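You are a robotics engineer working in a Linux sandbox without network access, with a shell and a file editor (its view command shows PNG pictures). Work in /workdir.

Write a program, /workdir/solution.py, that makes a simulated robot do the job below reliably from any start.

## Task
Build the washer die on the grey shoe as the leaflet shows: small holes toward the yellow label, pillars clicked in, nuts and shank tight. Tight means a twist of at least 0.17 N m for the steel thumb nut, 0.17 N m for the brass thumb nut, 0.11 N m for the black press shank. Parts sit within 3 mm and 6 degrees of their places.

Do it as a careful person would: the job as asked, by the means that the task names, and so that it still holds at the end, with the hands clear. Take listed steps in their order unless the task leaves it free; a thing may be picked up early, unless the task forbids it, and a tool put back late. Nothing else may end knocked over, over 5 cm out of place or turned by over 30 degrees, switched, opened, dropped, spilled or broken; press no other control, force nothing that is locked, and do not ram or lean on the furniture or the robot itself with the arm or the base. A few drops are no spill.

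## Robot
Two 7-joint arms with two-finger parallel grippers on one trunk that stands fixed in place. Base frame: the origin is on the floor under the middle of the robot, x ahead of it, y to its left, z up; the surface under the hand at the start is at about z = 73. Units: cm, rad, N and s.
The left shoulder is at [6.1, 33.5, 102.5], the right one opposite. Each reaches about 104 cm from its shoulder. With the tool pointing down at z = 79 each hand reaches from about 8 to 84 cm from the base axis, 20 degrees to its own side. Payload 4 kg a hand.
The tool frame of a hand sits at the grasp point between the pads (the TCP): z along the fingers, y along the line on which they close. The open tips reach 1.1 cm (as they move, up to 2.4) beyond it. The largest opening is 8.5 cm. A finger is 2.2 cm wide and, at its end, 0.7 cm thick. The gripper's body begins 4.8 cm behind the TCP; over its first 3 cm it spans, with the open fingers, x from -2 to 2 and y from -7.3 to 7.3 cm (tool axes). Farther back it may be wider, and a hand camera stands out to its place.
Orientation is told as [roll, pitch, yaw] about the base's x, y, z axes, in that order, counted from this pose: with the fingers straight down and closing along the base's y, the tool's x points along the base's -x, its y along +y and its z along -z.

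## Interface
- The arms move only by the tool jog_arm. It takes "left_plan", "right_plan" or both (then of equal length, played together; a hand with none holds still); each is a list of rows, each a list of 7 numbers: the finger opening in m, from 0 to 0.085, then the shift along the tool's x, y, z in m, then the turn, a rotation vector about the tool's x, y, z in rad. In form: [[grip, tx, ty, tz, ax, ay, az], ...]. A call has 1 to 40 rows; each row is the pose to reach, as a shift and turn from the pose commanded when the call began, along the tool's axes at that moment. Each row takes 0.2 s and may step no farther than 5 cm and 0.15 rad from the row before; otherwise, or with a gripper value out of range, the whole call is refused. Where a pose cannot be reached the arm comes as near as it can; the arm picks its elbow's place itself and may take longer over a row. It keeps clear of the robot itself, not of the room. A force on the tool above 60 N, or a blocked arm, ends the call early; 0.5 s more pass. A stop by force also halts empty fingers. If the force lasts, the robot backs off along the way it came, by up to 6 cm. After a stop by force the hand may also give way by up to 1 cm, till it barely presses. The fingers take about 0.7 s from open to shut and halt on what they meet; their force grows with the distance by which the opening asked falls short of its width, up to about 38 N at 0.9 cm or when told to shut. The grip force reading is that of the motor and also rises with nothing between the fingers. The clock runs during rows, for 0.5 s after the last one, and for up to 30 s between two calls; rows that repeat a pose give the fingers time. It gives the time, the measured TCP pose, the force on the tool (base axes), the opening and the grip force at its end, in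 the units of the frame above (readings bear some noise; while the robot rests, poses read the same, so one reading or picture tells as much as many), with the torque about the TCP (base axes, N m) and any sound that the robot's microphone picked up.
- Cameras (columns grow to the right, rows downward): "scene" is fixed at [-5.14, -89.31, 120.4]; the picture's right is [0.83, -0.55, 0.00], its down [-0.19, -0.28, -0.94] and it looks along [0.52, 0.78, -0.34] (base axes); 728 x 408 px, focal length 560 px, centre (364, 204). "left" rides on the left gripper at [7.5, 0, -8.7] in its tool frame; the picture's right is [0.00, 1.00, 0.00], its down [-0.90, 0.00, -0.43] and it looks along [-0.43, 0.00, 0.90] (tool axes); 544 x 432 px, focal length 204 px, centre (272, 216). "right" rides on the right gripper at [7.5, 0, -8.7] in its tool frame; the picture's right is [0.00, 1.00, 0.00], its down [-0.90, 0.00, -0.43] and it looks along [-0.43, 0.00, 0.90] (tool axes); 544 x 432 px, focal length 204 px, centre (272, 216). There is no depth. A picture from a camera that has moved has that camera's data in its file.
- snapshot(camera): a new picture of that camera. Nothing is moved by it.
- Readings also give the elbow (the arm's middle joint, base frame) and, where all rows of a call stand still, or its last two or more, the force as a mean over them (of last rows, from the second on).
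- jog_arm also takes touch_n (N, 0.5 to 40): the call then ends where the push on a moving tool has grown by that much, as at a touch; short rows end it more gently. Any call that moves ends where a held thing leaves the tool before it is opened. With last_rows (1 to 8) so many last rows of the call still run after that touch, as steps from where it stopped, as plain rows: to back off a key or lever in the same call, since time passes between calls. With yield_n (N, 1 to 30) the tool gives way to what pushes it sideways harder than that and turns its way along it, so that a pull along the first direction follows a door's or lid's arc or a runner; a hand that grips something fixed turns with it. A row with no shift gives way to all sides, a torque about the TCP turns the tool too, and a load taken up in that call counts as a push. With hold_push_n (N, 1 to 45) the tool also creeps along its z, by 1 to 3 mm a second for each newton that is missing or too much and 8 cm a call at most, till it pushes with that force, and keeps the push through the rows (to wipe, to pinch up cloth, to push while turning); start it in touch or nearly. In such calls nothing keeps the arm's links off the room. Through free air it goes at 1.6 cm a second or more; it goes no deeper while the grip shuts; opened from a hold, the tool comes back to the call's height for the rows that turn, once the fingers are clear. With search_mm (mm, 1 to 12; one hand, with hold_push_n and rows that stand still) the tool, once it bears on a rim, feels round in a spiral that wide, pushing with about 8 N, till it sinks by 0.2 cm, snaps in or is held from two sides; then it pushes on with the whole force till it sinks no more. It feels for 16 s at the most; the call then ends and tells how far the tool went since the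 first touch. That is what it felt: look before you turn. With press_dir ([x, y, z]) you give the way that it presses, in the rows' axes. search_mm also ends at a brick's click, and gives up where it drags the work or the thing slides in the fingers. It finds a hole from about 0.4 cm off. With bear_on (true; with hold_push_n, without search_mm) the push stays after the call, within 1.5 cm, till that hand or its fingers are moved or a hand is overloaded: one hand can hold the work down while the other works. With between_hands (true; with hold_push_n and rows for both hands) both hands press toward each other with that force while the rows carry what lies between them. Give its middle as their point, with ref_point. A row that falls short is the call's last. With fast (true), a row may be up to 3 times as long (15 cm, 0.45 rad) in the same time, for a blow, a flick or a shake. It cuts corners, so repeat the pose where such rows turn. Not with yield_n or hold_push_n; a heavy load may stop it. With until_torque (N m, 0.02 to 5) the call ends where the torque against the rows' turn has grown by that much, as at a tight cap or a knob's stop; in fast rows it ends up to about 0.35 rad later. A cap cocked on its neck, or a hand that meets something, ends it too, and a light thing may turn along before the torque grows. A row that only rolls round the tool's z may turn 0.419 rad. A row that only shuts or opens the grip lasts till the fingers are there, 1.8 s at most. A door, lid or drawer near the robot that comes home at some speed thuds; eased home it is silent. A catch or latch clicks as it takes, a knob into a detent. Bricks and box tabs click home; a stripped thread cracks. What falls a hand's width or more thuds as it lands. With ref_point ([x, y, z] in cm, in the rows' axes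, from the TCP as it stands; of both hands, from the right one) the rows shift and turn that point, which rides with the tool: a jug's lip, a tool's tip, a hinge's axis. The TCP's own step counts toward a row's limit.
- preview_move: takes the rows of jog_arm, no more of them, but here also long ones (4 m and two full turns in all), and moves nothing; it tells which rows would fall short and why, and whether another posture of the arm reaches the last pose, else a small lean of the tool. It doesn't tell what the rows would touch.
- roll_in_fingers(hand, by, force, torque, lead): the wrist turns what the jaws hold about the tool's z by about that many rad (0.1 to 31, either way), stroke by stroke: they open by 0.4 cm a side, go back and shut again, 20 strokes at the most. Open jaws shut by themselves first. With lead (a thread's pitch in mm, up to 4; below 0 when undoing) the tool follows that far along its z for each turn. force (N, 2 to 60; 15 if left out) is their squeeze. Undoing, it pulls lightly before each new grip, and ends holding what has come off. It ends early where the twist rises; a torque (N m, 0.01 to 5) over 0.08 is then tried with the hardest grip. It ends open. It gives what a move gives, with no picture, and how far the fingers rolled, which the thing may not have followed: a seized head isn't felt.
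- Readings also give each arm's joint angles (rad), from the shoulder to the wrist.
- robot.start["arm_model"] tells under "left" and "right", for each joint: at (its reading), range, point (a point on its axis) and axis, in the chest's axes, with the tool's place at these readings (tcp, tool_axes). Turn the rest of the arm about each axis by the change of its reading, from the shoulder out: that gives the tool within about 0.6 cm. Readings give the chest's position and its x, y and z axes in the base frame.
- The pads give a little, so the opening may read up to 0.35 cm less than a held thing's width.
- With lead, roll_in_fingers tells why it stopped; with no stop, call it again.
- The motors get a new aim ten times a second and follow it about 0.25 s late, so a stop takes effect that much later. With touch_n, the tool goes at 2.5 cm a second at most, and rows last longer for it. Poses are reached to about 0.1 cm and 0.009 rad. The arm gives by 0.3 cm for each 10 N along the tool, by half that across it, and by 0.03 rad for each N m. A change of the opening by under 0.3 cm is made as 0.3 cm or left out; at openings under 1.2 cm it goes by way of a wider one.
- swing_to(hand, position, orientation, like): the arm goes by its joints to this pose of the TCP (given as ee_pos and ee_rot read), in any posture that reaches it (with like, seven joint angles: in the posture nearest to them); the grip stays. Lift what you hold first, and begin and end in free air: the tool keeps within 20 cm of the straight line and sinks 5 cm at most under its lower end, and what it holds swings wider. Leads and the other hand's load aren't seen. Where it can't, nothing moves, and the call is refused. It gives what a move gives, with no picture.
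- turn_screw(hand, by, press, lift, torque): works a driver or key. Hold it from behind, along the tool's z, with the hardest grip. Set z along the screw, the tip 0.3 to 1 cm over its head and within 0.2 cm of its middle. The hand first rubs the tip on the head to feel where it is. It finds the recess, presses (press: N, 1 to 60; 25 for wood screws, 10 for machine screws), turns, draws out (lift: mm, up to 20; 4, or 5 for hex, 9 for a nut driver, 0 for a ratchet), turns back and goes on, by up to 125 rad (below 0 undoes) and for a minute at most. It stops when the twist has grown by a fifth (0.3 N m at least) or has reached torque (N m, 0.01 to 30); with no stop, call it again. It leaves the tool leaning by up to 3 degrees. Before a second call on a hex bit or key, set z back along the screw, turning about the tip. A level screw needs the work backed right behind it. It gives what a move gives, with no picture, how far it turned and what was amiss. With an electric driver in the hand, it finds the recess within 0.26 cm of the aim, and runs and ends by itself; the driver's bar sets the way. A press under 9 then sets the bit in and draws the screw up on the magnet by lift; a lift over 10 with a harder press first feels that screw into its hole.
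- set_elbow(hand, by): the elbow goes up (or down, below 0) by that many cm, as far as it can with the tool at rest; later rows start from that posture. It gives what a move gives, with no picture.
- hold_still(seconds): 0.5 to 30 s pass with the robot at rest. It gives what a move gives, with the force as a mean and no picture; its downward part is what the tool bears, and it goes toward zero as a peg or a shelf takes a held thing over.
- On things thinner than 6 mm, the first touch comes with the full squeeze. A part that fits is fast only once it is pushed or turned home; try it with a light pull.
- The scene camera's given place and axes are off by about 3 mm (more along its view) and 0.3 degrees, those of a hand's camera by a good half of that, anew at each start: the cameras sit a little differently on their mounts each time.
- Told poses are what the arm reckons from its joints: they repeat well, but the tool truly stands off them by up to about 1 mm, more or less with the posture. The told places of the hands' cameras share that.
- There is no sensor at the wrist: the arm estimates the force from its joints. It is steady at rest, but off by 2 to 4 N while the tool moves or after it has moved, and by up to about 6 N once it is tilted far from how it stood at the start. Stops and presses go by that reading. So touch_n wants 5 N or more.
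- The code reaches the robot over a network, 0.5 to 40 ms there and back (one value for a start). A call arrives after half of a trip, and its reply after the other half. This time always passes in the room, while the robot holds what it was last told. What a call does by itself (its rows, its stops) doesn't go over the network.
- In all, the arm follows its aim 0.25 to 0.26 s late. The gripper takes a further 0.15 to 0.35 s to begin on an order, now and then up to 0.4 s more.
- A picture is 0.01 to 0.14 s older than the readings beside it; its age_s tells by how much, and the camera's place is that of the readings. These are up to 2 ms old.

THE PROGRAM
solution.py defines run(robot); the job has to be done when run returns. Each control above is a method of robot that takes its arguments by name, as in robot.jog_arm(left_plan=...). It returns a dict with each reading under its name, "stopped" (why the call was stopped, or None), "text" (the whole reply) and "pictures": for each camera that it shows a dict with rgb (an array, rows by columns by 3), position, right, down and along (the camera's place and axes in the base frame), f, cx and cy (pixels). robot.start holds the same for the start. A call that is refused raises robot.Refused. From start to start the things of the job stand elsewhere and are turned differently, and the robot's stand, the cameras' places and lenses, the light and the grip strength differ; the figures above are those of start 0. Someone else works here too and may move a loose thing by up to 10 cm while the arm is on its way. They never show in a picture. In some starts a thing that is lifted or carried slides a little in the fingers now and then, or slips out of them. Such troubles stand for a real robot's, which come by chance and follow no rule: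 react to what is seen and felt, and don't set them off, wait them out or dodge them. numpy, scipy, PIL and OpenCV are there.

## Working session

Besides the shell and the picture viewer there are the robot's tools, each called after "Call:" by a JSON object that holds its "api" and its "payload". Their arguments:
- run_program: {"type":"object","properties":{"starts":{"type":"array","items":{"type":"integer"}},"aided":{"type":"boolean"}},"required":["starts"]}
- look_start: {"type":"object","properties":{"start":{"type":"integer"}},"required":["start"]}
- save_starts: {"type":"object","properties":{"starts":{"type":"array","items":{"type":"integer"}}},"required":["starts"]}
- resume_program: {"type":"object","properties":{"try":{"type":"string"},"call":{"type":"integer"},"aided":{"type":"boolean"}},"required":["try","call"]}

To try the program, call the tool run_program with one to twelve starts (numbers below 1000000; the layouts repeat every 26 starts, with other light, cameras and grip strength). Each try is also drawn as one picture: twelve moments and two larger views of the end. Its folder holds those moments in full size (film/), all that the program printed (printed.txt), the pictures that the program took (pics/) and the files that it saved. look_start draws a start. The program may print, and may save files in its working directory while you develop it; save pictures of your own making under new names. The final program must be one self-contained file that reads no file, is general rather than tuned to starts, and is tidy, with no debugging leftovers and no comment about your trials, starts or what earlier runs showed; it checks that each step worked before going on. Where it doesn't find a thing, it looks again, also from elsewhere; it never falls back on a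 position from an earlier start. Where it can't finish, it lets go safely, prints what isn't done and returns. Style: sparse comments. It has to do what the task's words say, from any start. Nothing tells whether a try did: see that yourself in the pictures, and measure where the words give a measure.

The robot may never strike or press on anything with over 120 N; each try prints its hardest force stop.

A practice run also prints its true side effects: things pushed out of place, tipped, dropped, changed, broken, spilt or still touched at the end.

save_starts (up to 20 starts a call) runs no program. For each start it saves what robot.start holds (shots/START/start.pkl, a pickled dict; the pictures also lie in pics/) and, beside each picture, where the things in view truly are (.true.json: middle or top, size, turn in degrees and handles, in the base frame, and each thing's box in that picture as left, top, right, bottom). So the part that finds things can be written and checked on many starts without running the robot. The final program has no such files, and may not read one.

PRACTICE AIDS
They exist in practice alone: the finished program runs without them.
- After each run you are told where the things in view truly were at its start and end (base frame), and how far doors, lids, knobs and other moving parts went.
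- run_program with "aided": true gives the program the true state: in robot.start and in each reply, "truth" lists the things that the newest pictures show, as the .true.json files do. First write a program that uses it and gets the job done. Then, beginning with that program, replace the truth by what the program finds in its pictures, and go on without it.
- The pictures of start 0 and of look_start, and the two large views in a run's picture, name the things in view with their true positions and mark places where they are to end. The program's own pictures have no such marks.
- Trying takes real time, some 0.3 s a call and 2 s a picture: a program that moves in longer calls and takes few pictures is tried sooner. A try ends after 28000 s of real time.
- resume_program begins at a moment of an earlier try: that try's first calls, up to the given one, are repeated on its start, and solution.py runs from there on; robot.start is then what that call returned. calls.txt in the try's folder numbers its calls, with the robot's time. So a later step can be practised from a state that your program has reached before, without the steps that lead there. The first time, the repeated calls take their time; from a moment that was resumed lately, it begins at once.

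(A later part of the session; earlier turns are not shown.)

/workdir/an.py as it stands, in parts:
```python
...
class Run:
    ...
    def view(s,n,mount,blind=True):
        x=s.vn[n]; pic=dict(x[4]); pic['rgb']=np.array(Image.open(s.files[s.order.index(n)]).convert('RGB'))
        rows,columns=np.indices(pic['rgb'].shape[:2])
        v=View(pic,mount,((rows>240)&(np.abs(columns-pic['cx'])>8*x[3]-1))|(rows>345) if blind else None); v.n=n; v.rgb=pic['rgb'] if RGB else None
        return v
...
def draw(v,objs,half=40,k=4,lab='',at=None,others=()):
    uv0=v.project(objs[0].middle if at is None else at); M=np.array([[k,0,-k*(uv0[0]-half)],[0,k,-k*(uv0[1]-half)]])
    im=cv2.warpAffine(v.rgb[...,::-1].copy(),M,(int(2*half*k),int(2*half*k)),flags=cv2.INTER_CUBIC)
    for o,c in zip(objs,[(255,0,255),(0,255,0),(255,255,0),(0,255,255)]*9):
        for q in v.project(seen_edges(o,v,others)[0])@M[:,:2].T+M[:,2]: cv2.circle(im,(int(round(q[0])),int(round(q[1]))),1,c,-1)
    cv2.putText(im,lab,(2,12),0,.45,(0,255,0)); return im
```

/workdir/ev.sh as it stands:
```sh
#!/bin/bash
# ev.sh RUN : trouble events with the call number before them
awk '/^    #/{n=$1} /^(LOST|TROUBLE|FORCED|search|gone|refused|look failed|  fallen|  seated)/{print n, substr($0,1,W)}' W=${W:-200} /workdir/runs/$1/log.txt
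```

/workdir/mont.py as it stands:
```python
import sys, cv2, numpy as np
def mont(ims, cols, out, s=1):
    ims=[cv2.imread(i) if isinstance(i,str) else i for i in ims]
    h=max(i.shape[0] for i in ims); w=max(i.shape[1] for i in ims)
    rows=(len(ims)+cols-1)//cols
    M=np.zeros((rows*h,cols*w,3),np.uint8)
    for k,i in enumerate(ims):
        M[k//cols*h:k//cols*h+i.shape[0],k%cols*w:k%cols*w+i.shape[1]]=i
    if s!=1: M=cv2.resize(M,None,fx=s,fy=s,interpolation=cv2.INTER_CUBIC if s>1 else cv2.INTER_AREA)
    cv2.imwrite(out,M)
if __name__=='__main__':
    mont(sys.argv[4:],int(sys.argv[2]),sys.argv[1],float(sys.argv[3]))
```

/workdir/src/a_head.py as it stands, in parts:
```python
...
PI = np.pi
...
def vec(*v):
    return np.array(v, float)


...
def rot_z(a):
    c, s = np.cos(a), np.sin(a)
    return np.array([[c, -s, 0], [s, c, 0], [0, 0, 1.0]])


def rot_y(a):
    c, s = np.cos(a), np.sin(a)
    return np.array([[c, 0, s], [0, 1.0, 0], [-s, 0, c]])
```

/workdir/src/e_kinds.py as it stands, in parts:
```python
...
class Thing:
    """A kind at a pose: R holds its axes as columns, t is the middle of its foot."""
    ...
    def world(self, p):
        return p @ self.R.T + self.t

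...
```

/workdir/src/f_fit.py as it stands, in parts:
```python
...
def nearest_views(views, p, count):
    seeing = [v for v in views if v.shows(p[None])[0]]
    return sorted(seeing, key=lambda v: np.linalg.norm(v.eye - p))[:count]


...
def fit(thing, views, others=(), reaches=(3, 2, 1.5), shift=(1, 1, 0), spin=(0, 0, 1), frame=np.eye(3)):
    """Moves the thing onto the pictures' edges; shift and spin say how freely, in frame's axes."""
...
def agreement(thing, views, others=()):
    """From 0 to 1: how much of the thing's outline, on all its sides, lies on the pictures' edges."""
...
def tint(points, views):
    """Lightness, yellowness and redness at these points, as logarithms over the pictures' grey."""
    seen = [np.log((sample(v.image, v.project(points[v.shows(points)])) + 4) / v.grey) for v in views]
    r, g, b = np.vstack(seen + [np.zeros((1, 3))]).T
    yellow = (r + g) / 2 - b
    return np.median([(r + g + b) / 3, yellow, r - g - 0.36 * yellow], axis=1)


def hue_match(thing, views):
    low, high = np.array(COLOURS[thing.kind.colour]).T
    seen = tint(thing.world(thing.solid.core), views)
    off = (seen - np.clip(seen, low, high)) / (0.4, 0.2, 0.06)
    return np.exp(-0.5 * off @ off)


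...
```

```bash
cd /workdir && cat src/d_arm.py src/b_solid.py src/c_view.py
```

```text
# ---------------------------------------------------------------- arms

DOWN = np.diag([-1.0, 1.0, -1.0])
CAMERA = vec(7.5, 0, -8.7)
OPEN = 8.5


def tool_axes(yaw, lean=0.0):
    """Fingers down, leaning toward the heading yaw by lean; the camera trails the heading."""
    return rot_z(yaw) @ rot_y(-lean) @ DOWN


def tip_length(width):
    return float(np.interp(width, [0, 1.2, 2.4, 4, 5.4, 7, 8.5], [2.4, 2.43, 2.38, 2.25, 2.01, 1.62, 1.08]))


class Kinematics:
    def __init__(self, start, side):
        model = start['arm_model'][side]
        chest, axes = np.array(start['chest position'], float), np.array(start['chest axes'], float).T
        self.at, self.range = np.array(model['at']), np.array(model['range'])
        self.points = np.array(model['point']) @ axes.T + chest
        self.axes = unit(np.array(model['axis']) @ axes.T)
        self.tcp = axes @ np.array(model['tcp']) + chest
        self.tool = Rotation.from_matrix(axes @ np.array(model['tool_axes']).T).as_matrix()
        self.sign = 1 if side == 'left' else -1
        tcp, self.upright_tool, points, axes = self.forward(np.zeros(7))
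        self.senses = np.sign(axes.sum(1))
        self.shoulder = vec(*points[0, :2], points[1, 2])
        self.upper, self.fore, self.wrist = np.diff([*points[[1, 3, 5], 2], tcp[2]])

    def forward(self, q):
        R, t, points, axes = np.eye(3), np.zeros(3), [], []
        for r, p, a in zip(turn(self.axes * (q - self.at)[:, None]), self.points, self.axes):
            points.append(R @ p + t)
            axes.append(R @ a)
            t, R = t + R @ (p - r @ p), R @ r
        return R @ self.tcp + t, R @ self.tool, np.array(points), np.array(axes)

    def polish(self, q, p, R):
        for _ in range(4):
            tcp, tool, points, axes = self.forward(q)
            J = np.vstack([np.cross(axes, tcp - points).T / 30, axes.T])
            error = np.r_[(p - tcp) / 30, Rotation.from_matrix(R @ tool.T).as_rotvec()]
            q = q + J.T @ np.linalg.solve(J @ J.T + 1e-4 * np.eye(6), error)
        return q

    def within(self, q):
        return bool(np.all((q > self.range[:, 0] + 0.05) & (q < self.range[:, 1] - 0.05)))

    def reaches(self, p, R):
        return 30 < np.linalg.norm(p - self.wrist * R[:, 2] - self.shoulder) < 71.3

    def posture(self, p, R, near=None):
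        """The most comfortable joint angles for a pose and their cost; None if out of reach."""
        line = p - self.wrist * R[:, 2] - self.shoulder
        d = np.linalg.norm(line)
        if not self.reaches(p, R):
            return None, np.inf
        line = line / d
        foot = (self.upper ** 2 - self.fore ** 2 + d * d) / (2 * d)
        up = unit(UP - line * line[2])
        out = np.cross(up, line) * self.sign
        best = None, np.inf
        for swivel in (0.4, 0.1, 0.7, 1.0, -0.2, 1.3):
            elbow = foot * line + np.sqrt(self.upper ** 2 - foot ** 2) * (np.cos(swivel) * up + np.sin(swivel) * out)
            angles, frame = [], np.eye(3)
            for link in (elbow, d * line - elbow, R[:, 2]):
                x, y, z = unit(link) @ frame
                angles += [np.arctan2(y, x), np.arccos(np.clip(z, -1, 1))]
                frame = frame @ rot_z(angles[-2]) @ rot_y(angles[-1])
            rest = frame.T @ R @ self.upright_tool.T
            angles = np.array(angles + [np.arctan2(rest[1, 0], rest[0, 0])])
            for flip in (0, 1):
                q = wrap((angles + flip * vec(0, 0, 0, 0, PI, -2 * angles[5], PI)) * self.senses)
                room = np.minimum(q - self.range[:, 0], self.range[:, 1] - q)
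                if room.min() < 0.12 or abs(q[5]) < 0.25 or q[1] < 0.12 or elbow[2] < -5:
                    continue
                cost = (swivel - 0.4) ** 2 + (np.maximum(0.5 - room, 0) ** 2).sum() * 6
                cost += max(0, d - 68) * 0.15 + max(0, abs(q[4]) - 1.6) + max(0, 0.5 - abs(q[5]))
                if near is not None:
                    cost += 0.05 * np.abs(q - near).sum()
                if cost < best[1]:
                    best = q, cost
            if best[1] < 0.05:
                break
        return best


class Trouble(Exception):
    """A step went wrong in a way that a new attempt may mend."""


class Lost(Trouble):
    """A part is not where it was thought to be."""

    def __init__(self, why, kind, near):
        super().__init__(f'the {kind.name} {why}')
        self.kind, self.near = kind, near


class Stuck(Exception):
    """The job cannot go on."""


class Arm:
    """One arm. aim and aim_axes follow the commanded pose, pos and axes the measured one."""

    GIVE = 0.085  # cm for each N

    def __init__(self, robot, side):
        self.robot, self.side = robot, side
        self.kin = Kinematics(robot.start, side)
        self.mount = np.zeros(6)
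        self.grip, self.load, self.clicks = OPEN, None, 0
        self.read(robot.start)
        self.aim, self.aim_axes = self.pos.copy(), self.axes.copy()

    def read(self, reply):
        def get(key):
            return np.array(reply[f'{self.side}_{key}'], float)
        self.pos, self.joints, self.width = get('ee_pos'), get('joint angles'), float(get('width'))
        self.axes = Rotation.from_euler('xyz', get('ee_rot')).as_matrix() @ DOWN
        self.stopped, self.text = reply['stopped'], reply['text']
        self.extra = get('force'), get('ft_torque'), float(get('finger_force')), reply['time']  #DBG

    def call(self, name, p, R, **args):
        """Makes a call that is meant to end at a pose."""
        before = self.pos
        try:
            self.read(getattr(self.robot, name)(**args))
        except self.robot.Refused as refusal:
            log('refused', refusal)  #DBG
            raise Trouble(f'the {self.side} arm cannot go there: {refusal}') from None
        trace(self, name, args)  #DBG
        self.clicks += 'snap' in self.text or 'click' in self.text
        way = unit(p - self.aim)
        self.aim, self.aim_axes = p, R
        if self.stopped:
            self.aim = p + way * ((self.pos - p) @ way)
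            self.catch_up(0.4)
        if self.load and self.width < self.load.width - 0.6:
            kind, self.load = self.load.kind, None
            raise Lost('slipped out', kind, (before + self.pos) / 2)

    def catch_up(self, slack=0.2):
        """In free air the measured pose tells where the commanded one is."""
        self.aim = np.where(np.abs(self.pos - self.aim) > slack, self.pos, self.aim)
        if np.abs(self.axes - self.aim_axes).max() > 0.03:
            self.aim_axes = self.axes

    def follow(self, poses, **options):
        """Runs one row for each pose; True if nothing stopped it."""
        rows = [[self.grip / 100, *((p - self.aim) @ self.aim_axes / 100).tolist(),
                 *Rotation.from_matrix(self.aim_axes.T @ R).as_rotvec().tolist()] for p, R in poses]
        self.call('jog_arm', *poses[-1], **{self.side + '_plan': rows}, **options)
        return not self.stopped

    def move(self, p=None, R=None, grip=None, step=2.0, rest=0, **options):
        p = self.aim if p is None else np.array(p, float)
        R = self.aim_axes if R is None else R
        self.grip = self.grip if grip is None else float(np.clip(grip, 0, OPEN))
        shift, spin = p - self.aim, Rotation.from_matrix(R @ self.aim_axes.T).as_rotvec()
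        n = int(min(40 - rest, np.ceil(max(np.linalg.norm(shift) / step, np.linalg.norm(spin) / 0.1, 0.1))))
        shares = [k / n for k in range(1, n + 1)] + [1] * rest
        return self.follow([(self.aim + s * shift, turn(s * spin) @ self.aim_axes) for s in shares], **options)

    def lift(self, by, step=2.0):
        self.move(vec(*self.aim[:2], self.pos[2] + by), step=step)
        self.catch_up()

    def lower(self, z, step=0.25, force=6):
        """Goes down to a height; False if it meets something, felt twice at the same place."""
        last = None
        for _ in range(5):
            if self.move(vec(*self.aim[:2], z), step=step, touch_n=force) or self.pos[2] < z + 0.08:
                return True
            if last is not None and self.pos[2] > last - 0.15:
                break
            last = self.pos[2]
        return False

    def ease(self):
        """Stops pushing on whatever holds the tool off its aim."""
        off = self.pos - self.aim
        if np.abs(off).max() > 0.13:
            self.move(self.pos - np.clip(off, -0.06, 0.06), step=0.3)

    def fingers(self, width):
        self.move(grip=width, rest=1)

    def swing(self, p, R, q, splits=2):
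        """Goes by the joints; a long or refused way is taken in halves."""
        if not splits or np.abs(q - self.joints).max() < 2.6:
            try:
                rpy = Rotation.from_matrix(R @ DOWN).as_euler('xyz')
                self.call('swing_to', p, R, hand=self.side, position=p.tolist(), orientation=rpy.tolist(),
                          like=q.tolist())
            except Trouble as trouble:
                if not splits or isinstance(trouble, Lost):
                    raise
            else:
                self.catch_up(0.3)
                if np.linalg.norm(self.pos - p) > 1.0:
                    raise Trouble(f'the {self.side} arm was stopped on its way')
                return
        half = (self.joints + q) / 2
        self.swing(*self.kin.forward(half)[:2], half, splits - 1)
        self.swing(p, R, q, splits - 1)

    def legs(self, p0, q0, p1, R1, q1, depth=3):
        """Splits a swing into as many legs as keep the tool near the straight line."""
        tcp, tool = self.kin.forward((q0 + q1) / 2)[:2]
        middle = (p0 + p1) / 2
        off = tcp - middle
        if depth == 0 or (-0.8 < off[2] < 3 and np.linalg.norm(off) < 6):
            return [(p1, R1, q1)]
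        q = self.kin.polish((q0 + q1) / 2, middle, tool)
        if np.linalg.norm(self.kin.forward(q)[0] - middle) > 0.3 or not self.kin.within(q):
            return [(p1, R1, q1)]
        return self.legs(p0, q0, middle, tool, q, depth - 1) + self.legs(middle, q, p1, R1, q1, depth - 1)

    def press(self, force, more=0.0):
        """Presses down with a force, and then by so many N more; ends just off the work."""
        self.move(rest=7, hold_push_n=force, press_dir=(-UP @ self.aim_axes).tolist())
        self.aim = vec(*self.aim[:2], self.pos[2] - self.GIVE * force)
        if more:
            self.move(self.aim - UP * self.GIVE * more, step=0.15, rest=3)
        self.lift(1.0, 1.0)

    def feel_round(self, force=9):
        """Lets the arm's own spiral search find the hole under the load."""
        self.move(rest=2, hold_push_n=force, search_mm=4, press_dir=(-UP @ self.aim_axes).tolist())
        self.aim = self.pos - UP * self.GIVE * force * (not self.stopped)

    def rock(self, axis):
        """Bears down on the load while rocking it about a level axis."""
        p = vec(*self.aim[:2], self.pos[2])
        R, tilts = self.aim_axes, (0, 0) + (0.035, 0.035, -0.035, -0.035) * 8 + (0, 0)
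        depths = np.r_[0.6, np.linspace(1.15, 1.6, len(tilts) - 1)]
        self.follow([(p - UP * depth, turn(axis * tilt) @ R) for depth, tilt in zip(depths, tilts)])
        self.move(vec(*p[:2], self.pos[2]), R, step=0.5)

    def roll(self, by, **options):
        """Turns what is between the fingers; gives how far they rolled."""
        self.call('roll_in_fingers', self.aim, self.aim_axes, hand=self.side, by=by, **options)
        self.grip, self.aim, self.aim_axes = self.width, self.pos, self.axes
        told = re.search(r'fingers rolled: (-?[\d.]+)', self.text)
        return abs(float(told.group(1))) if told else 0.0

    def look(self):
        reply = self.robot.snapshot(camera=self.side)
        picture = reply['pictures'][self.side]
        rows, columns = np.indices(np.shape(picture['rgb'])[:2])
        fingers = (rows > 240) & (np.abs(columns - picture['cx']) > 8 * self.width - 1)
        view = View(picture, self.mount, fingers | (rows > 345))
        note_view(self, view, reply)  #DBG
        return view


# ---------------------------------------------------------------- solid models

class Solid:
    """Boxes (x0, x1, y0, y1, z0, z1) and upright rods less bores (x, y, r, z0, z1)."""

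    def __init__(self, boxes=(), rods=(), bores=(), pitch=0.25, outline=False, coiled=False):
        self.boxes = np.array(boxes, float).reshape(-1, 6)
        self.rods = np.array(rods, float).reshape(-1, 5)
        self.bores = np.array(bores, float).reshape(-1, 5)
        self.pitch, self.outline, self.coiled = pitch, outline, coiled
        points, tangents = [], []
        for x, y, r, z0, z1 in np.vstack([self.rods, self.bores]):
            a = np.linspace(0, 2 * PI, max(12, int(2 * PI * round(r, 1) / pitch)), endpoint=False)
            chamfer = z1 - z0 < 0.25
            for z in (z1 if z0 else z0,) if chamfer else (z0, z1):
                points.append(np.c_[x + r * np.cos(a), y + r * np.sin(a), z + 0 * a])
                tangents.append(np.c_[-np.sin(a), np.cos(a), 0 * a])
        for box in self.boxes.reshape(-1, 3, 2):
            for k in range(3):
                n = max(1, int(round(box[k, 1] - box[k, 0]) / (2 * pitch)))
                for u, v in itertools.product(box[k - 1], box[k - 2]):
                    p = np.zeros((n, 3))
                    p[:, k] = box[k, 0] + (np.arange(n) + 0.5) / n * (box[k, 1] - box[k, 0])
                    p[:, k - 1], p[:, k - 2] = u, v
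                    points.append(p)
                    tangents.append(np.tile(np.eye(3)[k], (n, 1)))
        self.points, self.tangents = np.vstack(points), np.vstack(tangents)
        self.middle = (self.points.min(0) + self.points.max(0)) / 2
        self.radius = np.linalg.norm(self.points - self.middle, axis=1).max()
        inner = np.random.default_rng(0).uniform(self.points.min(0), self.points.max(0), (600, 3))
        self.core = inner[np.argsort(self.distance(inner) > -0.1, kind='stable')[:60]]
        self.lumps = [np.array(list(itertools.product(box[:2], box[2:4], (z, min(z + 2.3, box[5])))))
                      for box in self.boxes for z in np.arange(box[4], box[5], 2.3)]
        ring = np.array([rot_z(a)[0] for a in np.arange(16) * PI / 8])
        self.lumps += [np.vstack([(x, y, z) + r * ring for z in (z0, z1)]) for x, y, r, z0, z1 in self.rods]

    def distance(self, p, hollow=True):
        """Signed distance of points from the surface."""
        def combine(*parts):
            outside = np.sqrt(sum(np.maximum(q, 0) ** 2 for q in parts))
            return outside + np.minimum(np.maximum.reduce(parts), 0)

        def rod(cx, cy, r, z0, z1):
            return combine(np.hypot(x - cx, y - cy) - r, np.maximum(z0 - z, z - z1))

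        x, y, z = p[..., 0], p[..., 1], p[..., 2]
        d = np.full(x.shape, 1e3)
        for x0, x1, y0, y1, z0, z1 in self.boxes:
            d = np.minimum(d, combine(np.maximum(x0 - x, x - x1), np.maximum(y0 - y, y - y1),
                                      np.maximum(z0 - z, z - z1)))
        for r in self.rods:
            d = np.minimum(d, rod(*r))
        if hollow:
            for cx, cy, r, z0, z1 in self.bores:
                d = np.maximum(d, -rod(cx, cy, r, z0 - 0.1, z1 + 0.1))
        return d

    def all_edges(self, eye):
        points, tangents = [self.points], [self.tangents]
        for x, y, r, z0, z1 in self.rods:
            d = np.hypot(eye[0] - x, eye[1] - y)
            a, b = np.arctan2(eye[1] - y, eye[0] - x), np.arccos(min(1.0, r / max(d, 1e-6)))
            slant = d / np.hypot(d, eye[2] - z1)
            n = int(round(z1 - z0, 1) * round(slant, 1) / self.pitch)
            z = z0 + (np.arange(n) + 0.5) / max(n, 1) * (z1 - z0)
            for t in (a - b, a + b):
                points.append(np.c_[x + r * np.cos(t) + 0 * z, y + r * np.sin(t) + 0 * z, z])
                tangents.append(np.tile(UP, (n, 1)))
        return np.vstack(points), np.vstack(tangents)

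    def hides(self, p, eye):
        steps = vec(0.12, 0.25, 0.45, 0.7, 1.0, 1.4, 1.9, 2.5, 3.2, 4.2)
        way = unit(eye - p)
        if self.distance(p).min() < 1:
            return self.distance(p[:, None] + way[:, None] * steps[:, None]).min(1) < -0.02
        for _ in range(12):
            gap = np.maximum(self.distance(p), 0)
            p = p + way * np.minimum(gap, 20)[:, None]
        return gap < 0.1

    def edges(self, eye):
        """Points and tangents of the edges that are seen from a place in the model's frame."""
        p, t = self.all_edges(eye)
        if self.outline:
            line = p[:, None] + unit(eye - p)[:, None] * vec(-2, -1, -0.4, 0.4, 1, 2)[:, None]
            seen = self.distance(line, False).min(1) > -0.04
        else:
            seen = ~self.hides(p, eye)
        return p[seen], t[seen]


# ---------------------------------------------------------------- pictures

EDGE_FLOOR = 2.8


def edge_directions(image, floor):
    """Per pixel the doubled angle of the colour gradient, as a vector that saturates at length 1."""
    gx, gy = (cv2.Sobel(image, cv2.CV_32F, *d, scale=0.125) for d in ((1, 0), (0, 1)))
    channels = gx.size // (gx.shape[0] * gx.shape[1])
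    mean = np.full((1, channels), 1 / channels, np.float32)
    xx, yy, xy = (cv2.transform(g, mean) for g in (gx * gx, gy * gy, gx * gy))
    total = xx + yy + np.float32(floor ** 2)
    return cv2.merge([(xx - yy) / total, 2 * xy / total])


class View:
    """A picture with its camera; mount holds the camera's corrections (shift, turn)."""

    def __init__(self, picture, mount, blind=None):
        self.image = cv2.GaussianBlur(np.asarray(picture['rgb'], np.uint8), (0, 0), 0.6)
        self.told_eye = np.array(picture['position'], float)
        axes = np.array([picture[k] for k in ('right', 'down', 'along')], float).T
        self.told_axes = Rotation.from_matrix(axes).as_matrix()
        self.f = picture['f']
        self.centre = vec(picture['cx'], picture['cy']) - 0.5
        self.mount = mount
        self.usable = np.zeros(self.image.shape[:2], np.uint8)
        self.usable[3:-3, 3:-3] = 1
        if blind is not None:
            self.usable[blind] = 0
        pixels = self.image[4:240:8, 4::8].reshape(-1, 3) + 4.0
        colourful = pixels.max(1) / pixels.min(1)
        self.grey = np.median(pixels[colourful <= np.percentile(colourful, 70)], axis=0)
        self.known = np.zeros_like(self.usable)
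        self.layers, self.fields = {False: self.image}, {}
        self.update()

    def layer(self, coiled):
        """The picture; for coils, its yellowness with the gaps closed."""
        if coiled not in self.layers:
            g, b = (self.image[..., k] / np.float32(self.grey[k]) for k in (1, 2))
            yellow = cv2.morphologyEx(200 * (g - b) / (g + b + 0.6), cv2.MORPH_CLOSE,
                                      cv2.getStructuringElement(cv2.MORPH_ELLIPSE, (7, 7)))
            self.layers[coiled] = np.clip(cv2.GaussianBlur(yellow, (0, 0), 1) + 75, 0, 255).astype(np.uint8)[..., None]
        return self.layers[coiled]

    def directions(self, uv, coiled):
        if coiled not in self.fields:
            self.fields[coiled] = (127 * edge_directions(self.layer(coiled), EDGE_FLOOR) + 128.5).astype(np.uint8)
        return (sample(self.fields[coiled], uv) - 128) / 127

    def update(self):
        self.eye = self.told_eye + self.told_axes @ self.mount[:3]
        self.axes = self.told_axes @ turn(self.mount[3:])

    def project(self, p):
        c = (p - self.eye) @ self.axes
        return self.centre + self.f * c[..., :2] / np.maximum(c[..., 2:], 0.5)

    def shows(self, p):
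        return sample(self.usable, self.project(p), cv2.INTER_NEAREST) > 0

    def edge_offsets(self, p, t, reach, coiled=False):
        """Looks across model edges: image normals, offsets to the picture's edges, strengths."""
        uv = self.project(p)
        along = unit(self.project(p + 0.02 * t) - uv)
        normal = np.c_[-along[:, 1], along[:, 0]]
        s = np.arange(-reach - 1, reach + 1.01, 0.5)
        line = uv[:, None] + normal[:, None] * s[:, None]
        image = self.layer(coiled)
        colours = sum(sample(image, line + k * along[:, None]) for k in (-1.0, 0.0, 1.0)) / 3
        slope = np.sqrt(((colours[:, 2:] - colours[:, :-2]) ** 2).mean(-1))
        s, mid = s[2:-2], slope[:, 1:-1]
        peak = (mid >= slope[:, :-2]) & (mid > slope[:, 2:])
        worth = peak * mid / (mid + 12) * np.exp(-0.5 * (s / (0.7 * reach)) ** 2)
        k = worth.argmax(1)
        rows = np.arange(len(p))
        a, b, c = slope[rows, k], slope[rows, k + 1], slope[rows, k + 2]
        offset = s[k] + 0.25 * np.clip((a - c) / (a - 2 * b + c - 1e-6), -1, 1)
        return normal, offset, peak[rows, k] * b * b / (b * b + 25)


def sample(image, uv, mode=cv2.INTER_LINEAR):
    flat = np.ascontiguousarray(uv, np.float32).reshape(-1, 2)
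    n = len(flat)
    padded = np.zeros((n // 1024 + 1, 1024, 2), np.float32)
    padded.reshape(-1, 2)[:n] = flat
    out = cv2.remap(image, padded, None, mode).astype(np.float32)
    return out.reshape((-1,) + image.shape[2:])[:n].reshape(uv.shape[:-1] + image.shape[2:])
```

```bash
cd /workdir && cat crop.py an.py; for s in 3 7; do echo "== $s"; W=150 ./ev.sh 014_start$s | head -60; done
```

```text
# crop.py RUN x y z half N... : crops round a point
from an import *
r=Run(sys.argv[1]); p=vec(*map(float,sys.argv[2:5])); half=int(sys.argv[5]); ims=[]
M=[x for x in r.notes if x[0]=='state'][-1][3]
ns=list(map(int,sys.argv[6:]))
if len(ns)==2 and ns[1]<0: ns=[n for n in r.order if ns[0]<=n<=-ns[1]]
for n in ns:
    v=r.view(n,M[r.vn[n][2]=='right'])
    if not v.shows(p[None])[0]: continue
    ims.append(draw(v,[],half,160/half,f'{n} d{np.linalg.norm(v.eye-p):.0f}',at=p))
    T=[(t['name'],t['centre'],t['tilt']) for t in r.vn[n][5] or [] if np.linalg.norm(p-t['centre'])<float(os.environ.get('D',2.5))]
    if len(ims)<3: print(n,T)
mont(ims[:12],4,'v/a.png')
import sys,glob,pickle,time
for f in sorted(glob.glob('/workdir/src/[a-y]*.py'))+['/workdir/src/z_dbg.py']: exec(compile(open(f).read(),f,'exec'))
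from mont import mont
from PIL import Image
NM={'steel die plate':DIE,'small die ring':SMALL_RING,'large die ring':LARGE_RING,'blue stripper plate':STRIPPER,'long punch plate':HOLDER,'green spacer plate':SPACER,'red top plate':TOP,'small round punch':SMALL_PUNCH,'large round punch':LARGE_PUNCH,'yellow die spring':SPRING,'brass guide bush':BUSH,'steel thumb nut':STEEL_NUT,'brass thumb nut':BRASS_NUT,'guide pillar':PILLAR,'black press shank':SHANK,'press shank':SHANK}
RGB=True
class Run:
    def __init__(s,name):
        s.dir=f'/workdir/runs/{name}'; s.notes=read_notes(s.dir); s.vn={x[1]:x for x in s.notes if x[0]=='view'}
        s.files=sorted(glob.glob(s.dir+'/pics/*.png'),key=lambda f:int(os.path.basename(f).split('_')[0])); s.files=[f for f in s.files if not os.path.basename(f).startswith('000')]
        s.order=sorted(s.vn)
    def view(s,n,mount,blind=True):
        x=s.vn[n]; pic=dict(x[4]); pic['rgb']=np.array(Image.open(s.files[s.order.index(n)]).convert('RGB'))
        rows,columns=np.indices(pic['rgb'].shape[:2])
        v=View(pic,mount,((rows>240)&(np.abs(columns-pic['cx'])>8*x[3]-1))|(rows>345) if blind else None); v.n=n; v.rgb=pic['rgb'] if RGB else None
        return v
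    def truth(s,n,thing):
        T=[t for t in s.vn[n][5] or [] if NM.get(t['name']) is thing.kind]
        return min(T,key=lambda t:np.linalg.norm(t['centre']-thing.middle)) if T else None
def draw(v,objs,half=40,k=4,lab='',at=None,others=()):
    uv0=v.project(objs[0].middle if at is None else at); M=np.array([[k,0,-k*(uv0[0]-half)],[0,k,-k*(uv0[1]-half)]])
    im=cv2.warpAffine(v.rgb[...,::-1].copy(),M,(int(2*half*k),int(2*half*k)),flags=cv2.INTER_CUBIC)
    for o,c in zip(objs,[(255,0,255),(0,255,0),(255,255,0),(0,255,255)]*9):
        for q in v.project(seen_edges(o,v,others)[0])@M[:,:2].T+M[:,2]: cv2.circle(im,(int(round(q[0])),int(round(q[1]))),1,c,-1)
    cv2.putText(im,lab,(2,12),0,.45,(0,255,0)); return im
== 3
#323 FORCED DROP guide pillar
#326 LOST the guide pillar slipped out
#337   seated? [<guide pillar [ 57.16 -13.97  78.64] tilt 0 yaw -90.0 s -0.03>, <guide pillar [57.17  2.03 78.77] tilt 0 yaw -90.0 s 0.02>]
#337   fallen [<guide pillar [44.62 -6.29 73.62] tilt 90 yaw 126.4 s 0.46>, <guide pillar [44.6  -6.32 73.58] tilt 91 yaw -61.0 s 0.45>, <guide pillar [44.
#337 search 15 [<guide pillar [44.7  -6.18 73.8 ] tilt 90 yaw 127.8 s 0.34>] missing []
#356   fallen [<guide pillar [44.01 -6.64 73.84] tilt 92 yaw -60.1 s 0.39>, <guide pillar [44.86 -6.12 75.24] tilt 107 yaw -60.2 s 0.29>, <guide pillar [44
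#356 search 24 [] missing ['guide pillar']
#452   fallen [<guide pillar [44.03 -6.66 73.82] tilt 91 yaw -60.4 s 0.35>, <guide pillar [ 66.04 -36.23  76.07] tilt 110 yaw -72.0 s 0.30>, <guide pillar 
#452 search 200 [<guide pillar [44.03 -6.66 73.82] tilt 91 yaw -60.4 s 0.35>] missing []
#559 TROUBLE the guide pillar did not go in
#607 TROUBLE the guide pillar did not go in
#609 LOST the guide pillar slipped out
#617   fallen [<guide pillar [40.02  1.93 73.95] tilt 86 yaw 157.6 s 0.28>, <guide pillar [39.97  1.94 74.03] tilt 83 yaw 151.4 s 0.26>, <guide pillar [39.
#617 search 15 [] missing ['guide pillar']
#627 search 24 [<guide pillar [44.12  0.59 78.  ] tilt 0 yaw -0.0 s 0.60>] missing []
#673 FORCED DROP die spring
#676 LOST the die spring slipped out
#687   seated? [<die spring [ 57.18 -13.96  77.1 ] tilt 0 yaw -90.0 s -0.00>, <die spring [57.17  2.03 77.08] tilt 0 yaw -90.0 s -0.00>]
#687 search 15 [<die spring [45.23 -2.4  74.22] tilt 90 yaw -22.5 s 0.88>] missing []
#764 FORCED DROP guide bush
#767 LOST the guide bush slipped out
#778   seated? [<guide bush [ 57.19 -14.    81.13] tilt 0 yaw -90.0 s 0.02>, <guide bush [57.13  2.04 81.2 ] tilt 0 yaw -90.0 s 0.20>]
#778   fallen [<guide bush [73.22 -4.82 75.42] tilt 158 yaw -179.9 s 0.03>, <guide bush [73.23 -4.86 75.14] tilt 178 yaw -180.0 s 0.02>, <guide bush [73.11
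#778 search 15 [] missing ['guide bush']
#788   fallen [<guide bush [75.92 -5.33 73.97] tilt 96 yaw -142.9 s 0.28>, <guide bush [75.92 -5.33 73.97] tilt 96 yaw -150.2 s 0.28>, <guide bush [75.75 -
#788 search 24 [] missing ['guide bush']
#884   fallen [<guide bush [75.88 -4.95 74.22] tilt 86 yaw 13.4 s 0.27>, <guide bush [75.81 -5.19 73.94] tilt 96 yaw -143.0 s 0.24>, <guide bush [75.61 -4.
#884 search 200 [] missing ['guide bush']
#925   seated? [<guide bush [ 57.13 -13.98  81.16] tilt 0 yaw -90.0 s 0.05>]
#925   fallen [<guide bush [56.1  -1.16 79.89] tilt 98 yaw -2.4 s 0.01>, <guide bush [55.91 -1.14 79.47] tilt 110 yaw 0.1 s 0.01>, <guide bush [54.42  3.55
#925 search 15 [] missing ['guide bush']
#935   fallen [<guide bush [75.96 -5.23 73.95] tilt 98 yaw -143.4 s 0.40>, <guide bush [75.96 -5.23 73.99] tilt 100 yaw -145.7 s 0.40>, <guide bush [75.94 
#935 search 24 [] missing ['guide bush']
#1031   fallen [<guide bush [75.89 -5.33 74.31] tilt 96 yaw -141.7 s 0.38>, <guide bush [75.9  -5.32 74.31] tilt 96 yaw -144.9 s 0.38>, <guide bush [75.9  -
#1031 search 200 [<guide bush [75.89 -5.33 74.31] tilt 96 yaw -141.7 s 0.38>] missing []
== 7
#198 LOST the large die ring stands proud
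#210   seated? [<large die ring [63.08  9.07 75.95] tilt 0 yaw -90.0 s 0.05>]
#210   fallen [<large die ring [63.04  9.09 76.47] tilt 27 yaw -4.4 s 0.43>, <large die ring [63.05  9.04 76.39] tilt 30 yaw -0.2 s 0.39>, <large die ring 
#210 search 15 [] missing ['large die ring']
#220   fallen [<large die ring [63.05  9.14 76.48] tilt 24 yaw -4.2 s 0.45>, <large die ring [63.05  9.19 76.57] tilt 21 yaw -1.1 s 0.41>, <large die ring 
#220 search 24 [<large die ring [63.05  9.14 76.48] tilt 24 yaw -4.2 s 0.45>] missing []
#275 LOST the large die ring stands proud
#287   seated? [<large die ring [63.08  9.04 75.89] tilt 0 yaw -90.0 s 0.07>]
#287   fallen [<large die ring [63.    8.97 76.31] tilt 31 yaw -0.6 s 0.44>, <large die ring [63.03  8.97 76.31] tilt 32 yaw -1.4 s 0.43>, <large die ring 
#287 search 15 [] missing ['large die ring']
#297   fallen [<large die ring [63.03  9.08 76.5 ] tilt 23 yaw -4.2 s 0.44>, <large die ring [63.    8.97 76.31] tilt 31 yaw -0.7 s 0.44>, <large die ring 
#297 search 24 [<large die ring [63.03  9.08 76.5 ] tilt 23 yaw -4.2 s 0.44>] missing []
#329 LOST the large die ring slipped out
#340   seated? [<large die ring [63.08  9.05 75.79] tilt 0 yaw -90.0 s 0.14>]
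#340 search 15 [<large die ring [53.99 16.15 73.6 ] tilt 0 yaw -0.0 s 0.79>] missing []
#380 LOST the small die ring was not between the fingers
#398   seated? [<small die ring [60.79  9.06 75.73] tilt 0 yaw -90.0 s 0.01>]
#398 search 15 [<small die ring [75.92  4.05 73.6 ] tilt 0 yaw -0.0 s 0.77>] missing []
#609 LOST the die spring slipped out
#620   seated? [<die spring [62.22  1.05 77.11] tilt 0 yaw -90.0 s 0.00>, <die spring [62.21 17.06 77.15] tilt 0 yaw -90.0 s -0.00>]
#620 search 15 [<die spring [46.61 13.55 74.22] tilt 90 yaw -18.3 s 0.82>] missing []
#729 LOST the guide bush slipped out
#736 gone [<small punch [ 39.85 -22.84  75.43] tilt 0 yaw 0.0 s 0.38>]
#736   fallen [<guide bush [ 41.8  -19.73  74.32] tilt 97 yaw -39.5 s 0.49>, <guide bush [ 41.8  -19.73  74.3 ] tilt 97 yaw -38.6 s 0.49>, <guide bush [ 41
#736 search 15 [<guide bush [ 41.73 -19.7   74.48] tilt 90 yaw -29.4 s 0.36>] missing ['small punch']
#798 FORCED DROP punch plate
#801 LOST the punch plate slipped out
#813   seated? [<punch plate [62.24  9.06 81.79] tilt 0 yaw -90.0 s 0.07>]
#813   fallen [<punch plate [48.52  9.1  76.71] tilt 31 yaw 72.5 s 0.51>, <punch plate [48.19  9.26 76.36] tilt 29 yaw 74.0 s 0.47>, <punch plate [48.28  9
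#813 search 15 [<punch plate [48.52  9.1  76.71] tilt 31 yaw 72.5 s 0.51>] missing ['small punch']
#822 LOST the punch plate was not between the fingers
#834   seated? [<punch plate [62.23  9.07 81.88] tilt 0 yaw -90.0 s 0.04>]
#834 search 15 [<punch plate [49.14  8.9  75.1 ] tilt 0 yaw -106.4 s 0.84>] missing ['small punch']
#899 LOST the large punch slipped out
#907   fallen [<large punch [71.19  4.69 74.12] tilt 90 yaw 120.6 s 0.37>, <large punch [71.19  4.69 74.11] tilt 90 yaw -168.8 s 0.37>, <large punch [71.19
#907 search 15 [<large punch [71.2   4.66 74.2 ] tilt 90 yaw -169.7 s 0.40>] missing ['small punch']
#942 LOST the large punch was not between the fingers
#957   seated? [<large punch [63.08  9.03 79.47] tilt 0 yaw -90.0 s 0.21>]
#957   fallen [<large punch [49.48  7.99 73.99] tilt 82 yaw 85.5 s 0.50>, <large punch [49.72  7.98 74.35] tilt 71 yaw 83.9 s 0.40>, <large punch [49.84  7
#957 search 15 [<large punch [49.57  8.   74.2 ] tilt 90 yaw 105.9 s 0.37>] missing ['small punch']
#993 FORCED DROP large punch
#996 LOST the large punch slipped out
#1009   seated? [<large punch [63.11  9.05 79.84] tilt 0 yaw -90.0 s 0.25>]
#1009   fallen [<large punch [76.96  3.21 73.92] tilt 85 yaw 149.4 s 0.49>, <large punch [76.9   3.25 73.89] tilt 93 yaw 5.8 s 0.41>, <large punch [76.75  2
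#1009 search 15 [] missing ['large punch', 'small punch']
#1019   fallen [<large punch [77.6   3.58 74.18] tilt 66 yaw 155.6 s 0.35>, <large punch [77.39  3.84 74.51] tilt 92 yaw -11.5 s 0.26>, <large punch [84.22 
#1019 search 24 [] missing ['large punch', 'small punch']
#1114   fallen [<large punch [77.    3.22 73.74] tilt 89 yaw 164.5 s 0.47>, <large punch [ 39.72 -25.81  73.77] tilt 90 yaw -87.1 s 0.41>, <large punch [ 39
#1114 search 200 [<large punch [77.    3.22 73.74] tilt 89 yaw 164.5 s 0.47>] missing ['small punch']
#1201   seated? [<small punch [60.84  9.03 79.47] tilt 0 yaw -90.0 s 0.28>]
#1201   fallen [<small punch [62.03 20.29 78.19] tilt 7 yaw -0.1 s 0.10>, <small punch [61.09 19.94 77.52] tilt 173 yaw 179.8 s 0.08>, <small punch [61.94 1
#1201 search 15 [] missing ['small punch']
#1211   fallen [<small punch [85.18 12.42 76.84] tilt 160 yaw -180.0 s 0.15>, <small punch [86.17 13.94 77.33] tilt 18 yaw -0.0 s 0.12>, <small punch [85.19
#1211 search 24 [] missing ['small punch']
#1306   fallen [<small punch [89.59 32.72 78.67] tilt 5 yaw -0.1 s 0.30>, <small punch [89.64 32.77 78.4 ] tilt 6 yaw 0.1 s 0.26>, <small punch [88.92 33.03
#1306 search 200 [] missing ['small punch']
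```

```bash
cd /workdir && python3 crop.py 014_start3 75.9 -5.3 74.3 36 779 -1045 && cp v/a.png v/b.png && python3 crop.py 014_start7 40.3 -25.8 73.6 36 1212 -1306 && cp v/a.png v/c.png && python3 crop.py 014_start7 77 3.2 74 36 1000 -1120; python3 -c "
from PIL import Image
ims=[Image.open(f'/workdir/v/{n}.png') for n in 'bca']
print([i.size for i in ims])"
```

```text
780 [('brass guide bush', [75.9, -5.3, 74.3], 96)]
782 [('brass guide bush', [75.9, -5.3, 74.3], 96)]
1220 [('small round punch', [40.3, -25.8, 73.6], 86)]
1222 [('small round punch', [40.3, -25.8, 73.6], 86)]
1001 [('large round punch', [76.9, 3.1, 74.1], 86)]
1006 [('large round punch', [76.9, 3.1, 74.1], 86)]
[(1280, 960), (1280, 960), (1280, 960)]
```

View /workdir/v/b.png

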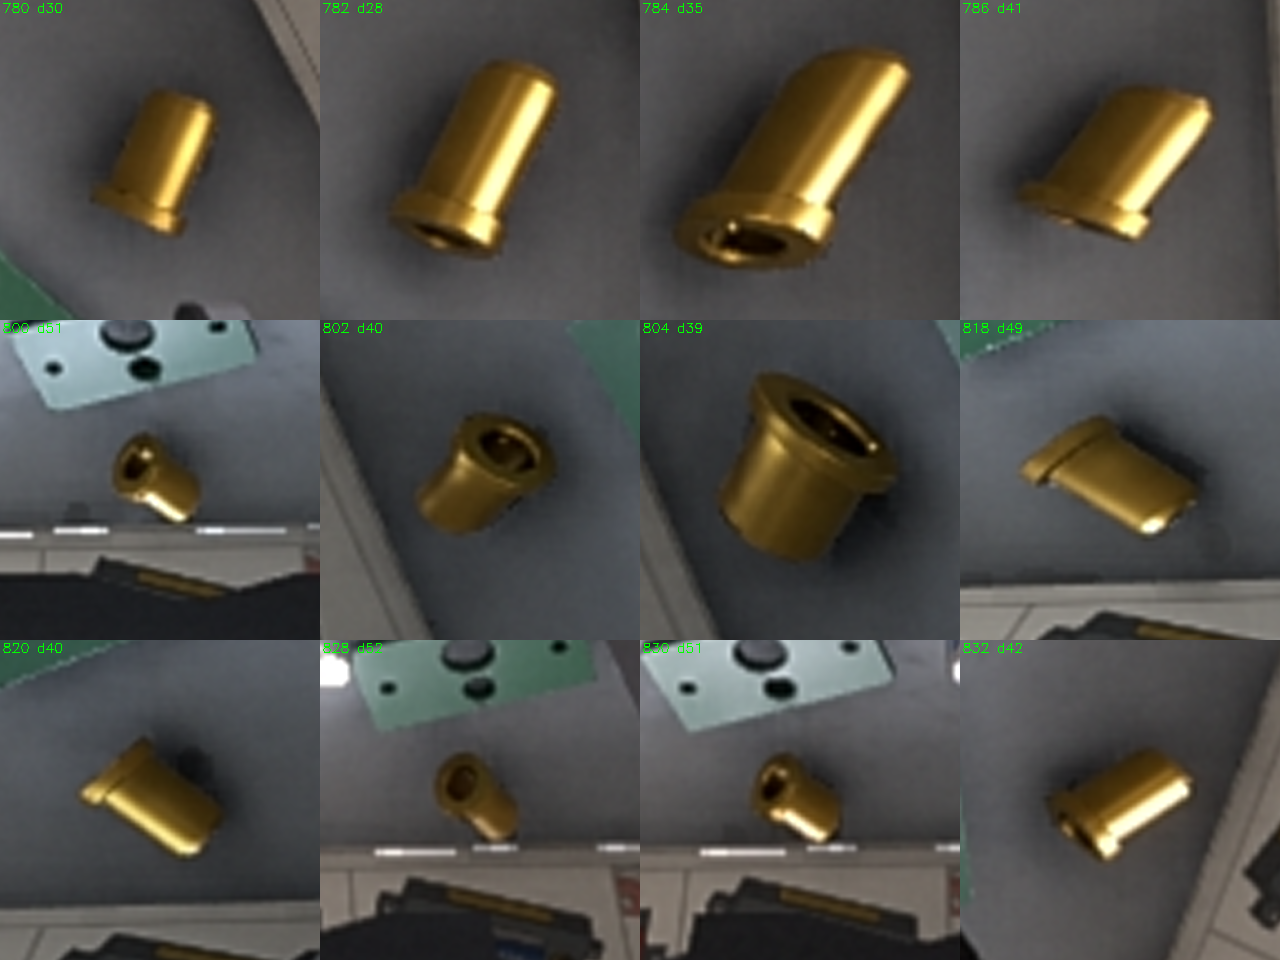

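View /workdir/v/c.png

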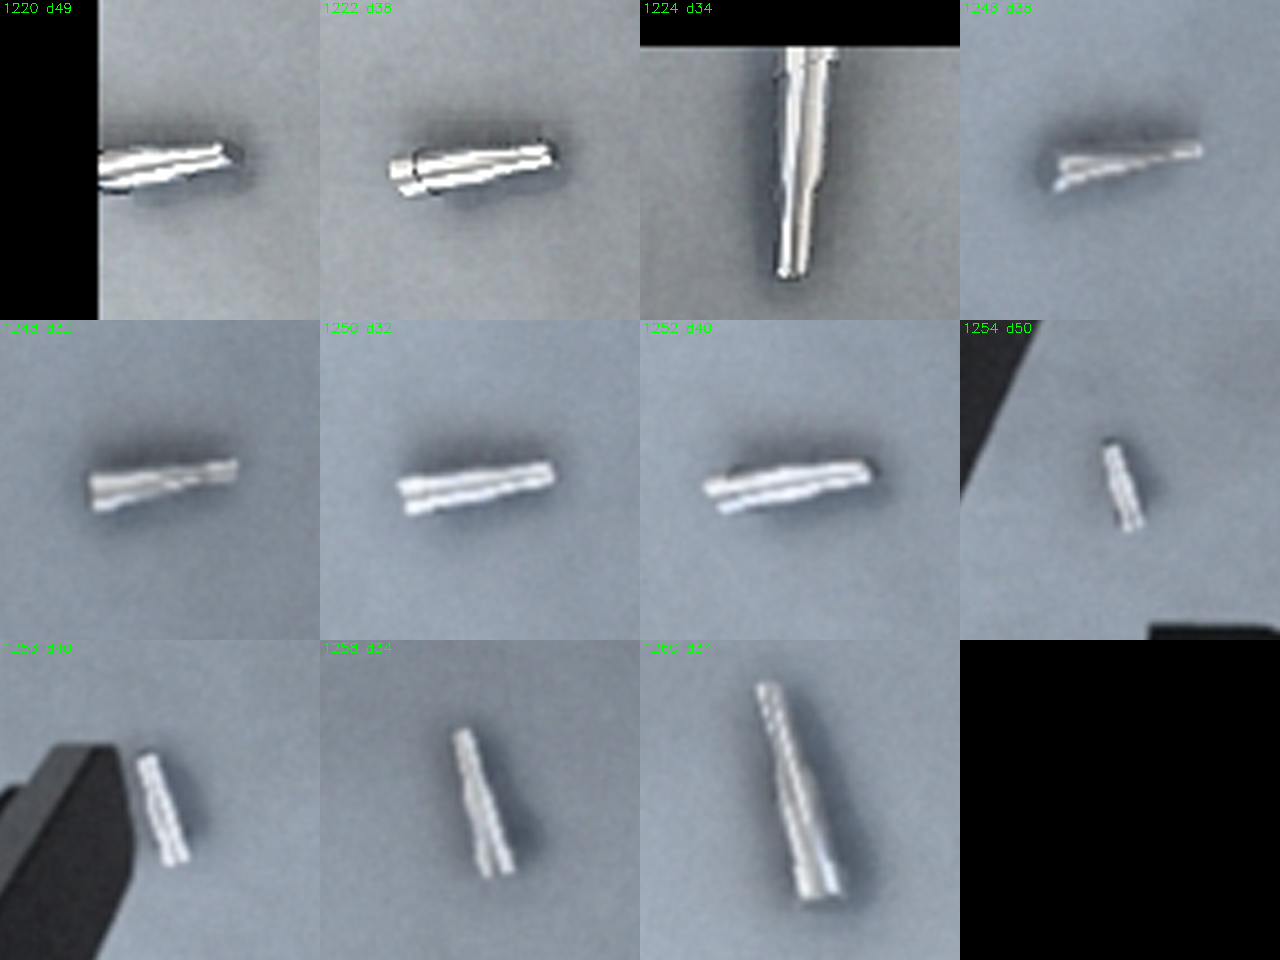

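```bash
cd /workdir && cat > c1.py <<'E'
# c1.py RUN N0 N1 KIND x y z : score terms of a lying part
from an import *
r=Run(sys.argv[1]); n0,n1=map(int,sys.argv[2:4]); kind=globals()[sys.argv[4]]; p=vec(*map(float,sys.argv[5:8]))
M=[x for x in r.notes if x[0]=='state'][-1][3]
vs=[r.view(n,M[r.vn[n][2]=='right']) for n in r.order if n0<=n<=n1]
vs=nearest_views(vs,p,5)
T=[t for v in vs for t in r.vn[v.n][5] or [] if np.linalg.norm(p-t['centre'])<1.5][:1]; print(T)
best=[]
for a in np.arange(0,2*PI,PI/6):
    R=rot_z(a)@rot_y(PI/2); t=Thing(kind,R,p-R@kind.solid.middle)
    fit(t,vs,(),(8,5,3,2,1.5),(1,1,1),(.3,.3,.3)); t.score=agreement(t,vs); best.append(t)
t=max(best,key=lambda t:t.score); print(t,'hue',hue_match(t,vs),tint(t.world(t.solid.core),vs),[round(agreement(t,[v]),2) for v in vs])
mont([draw(v,[t],30,5,str(v.n)) for v in vs[:4]],4,'v/'+sys.argv[8]+'.png')
E
python3 c1.py 014_start3 779 790 BUSH 75.9 -5.3 74.3 a; python3 c1.py 014_start7 1212 1306 SMALL_PUNCH 40.3 -25.8 73.6 b;  python3 c1.py 014_start7 1000 1020 LARGE_PUNCH 76.9 3.1 74.1 c; python3 c1.py 014_start3 327 356 PILLAR 44.03 -6.66 73.8 d; python3 -c "
from PIL import Image
import numpy as np
Image.fromarray(np.vstack([np.array(Image.open(f'/workdir/v/{n}.png')) for n in 'abcd'])).save('/workdir/v/e.png')"
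```

```text
[{'name': 'brass guide bush', 'centre': [75.9, -5.3, 74.3], 'size': [3.0, 3.0, 4.0], 'yaw': -54.0, 'tilt': 96, 'foot_top_z': [72.2, 76.5]}]
<guide bush [75.89 -5.32 74.19] tilt 96 yaw -147.7 s 0.51> hue 0.6199830308212333 [-0.76  1.18 -0.12] [np.float64(0.68), np.float64(0.23), np.float64(0.7), np.float64(0.59)]
[{'name': 'small round punch', 'centre': [40.3, -25.8, 73.6], 'size': [1.5, 1.5, 4.9], 'yaw': -173.0, 'tilt': 86, 'foot_top_z': [72.5, 74.8]}]
<small punch [ 40.39 -25.86  73.79] tilt 82 yaw -87.4 s 0.29> hue 1.0 [0.26 0.04 0.02] [np.float64(0.45), np.float64(0.5), np.float64(0.08), np.float64(0.55), np.float64(0.19)]
[{'name': 'large round punch', 'centre': [76.9, 3.1, 74.1], 'size': [2.4, 2.4, 4.9], 'yaw': 35.0, 'tilt': 86, 'foot_top_z': [72.5, 75.6]}]
<large punch [76.93  3.21 73.95] tilt 85 yaw 149.8 s 0.49> hue 1.0 [0.03 0.02 0.01] [np.float64(0.6), np.float64(0.48), np.float64(0.36), np.float64(0.48), np.float64(0.45)]
[{'name': 'guide pillar', 'centre': [44.1, -6.6, 73.8], 'size': [1.6, 1.6, 10.0], 'yaw': -148.0, 'tilt': 90, 'foot_top_z': [72.7, 74.9]}]
<guide pillar [44.08 -6.64 73.76] tilt 90 yaw -58.7 s 0.36> hue 1.0 [0.03 0.03 0.01] [np.float64(0.46), np.float64(0.26), np.float64(0.26), np.float64(0.28), np.float64(0.47)]
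```

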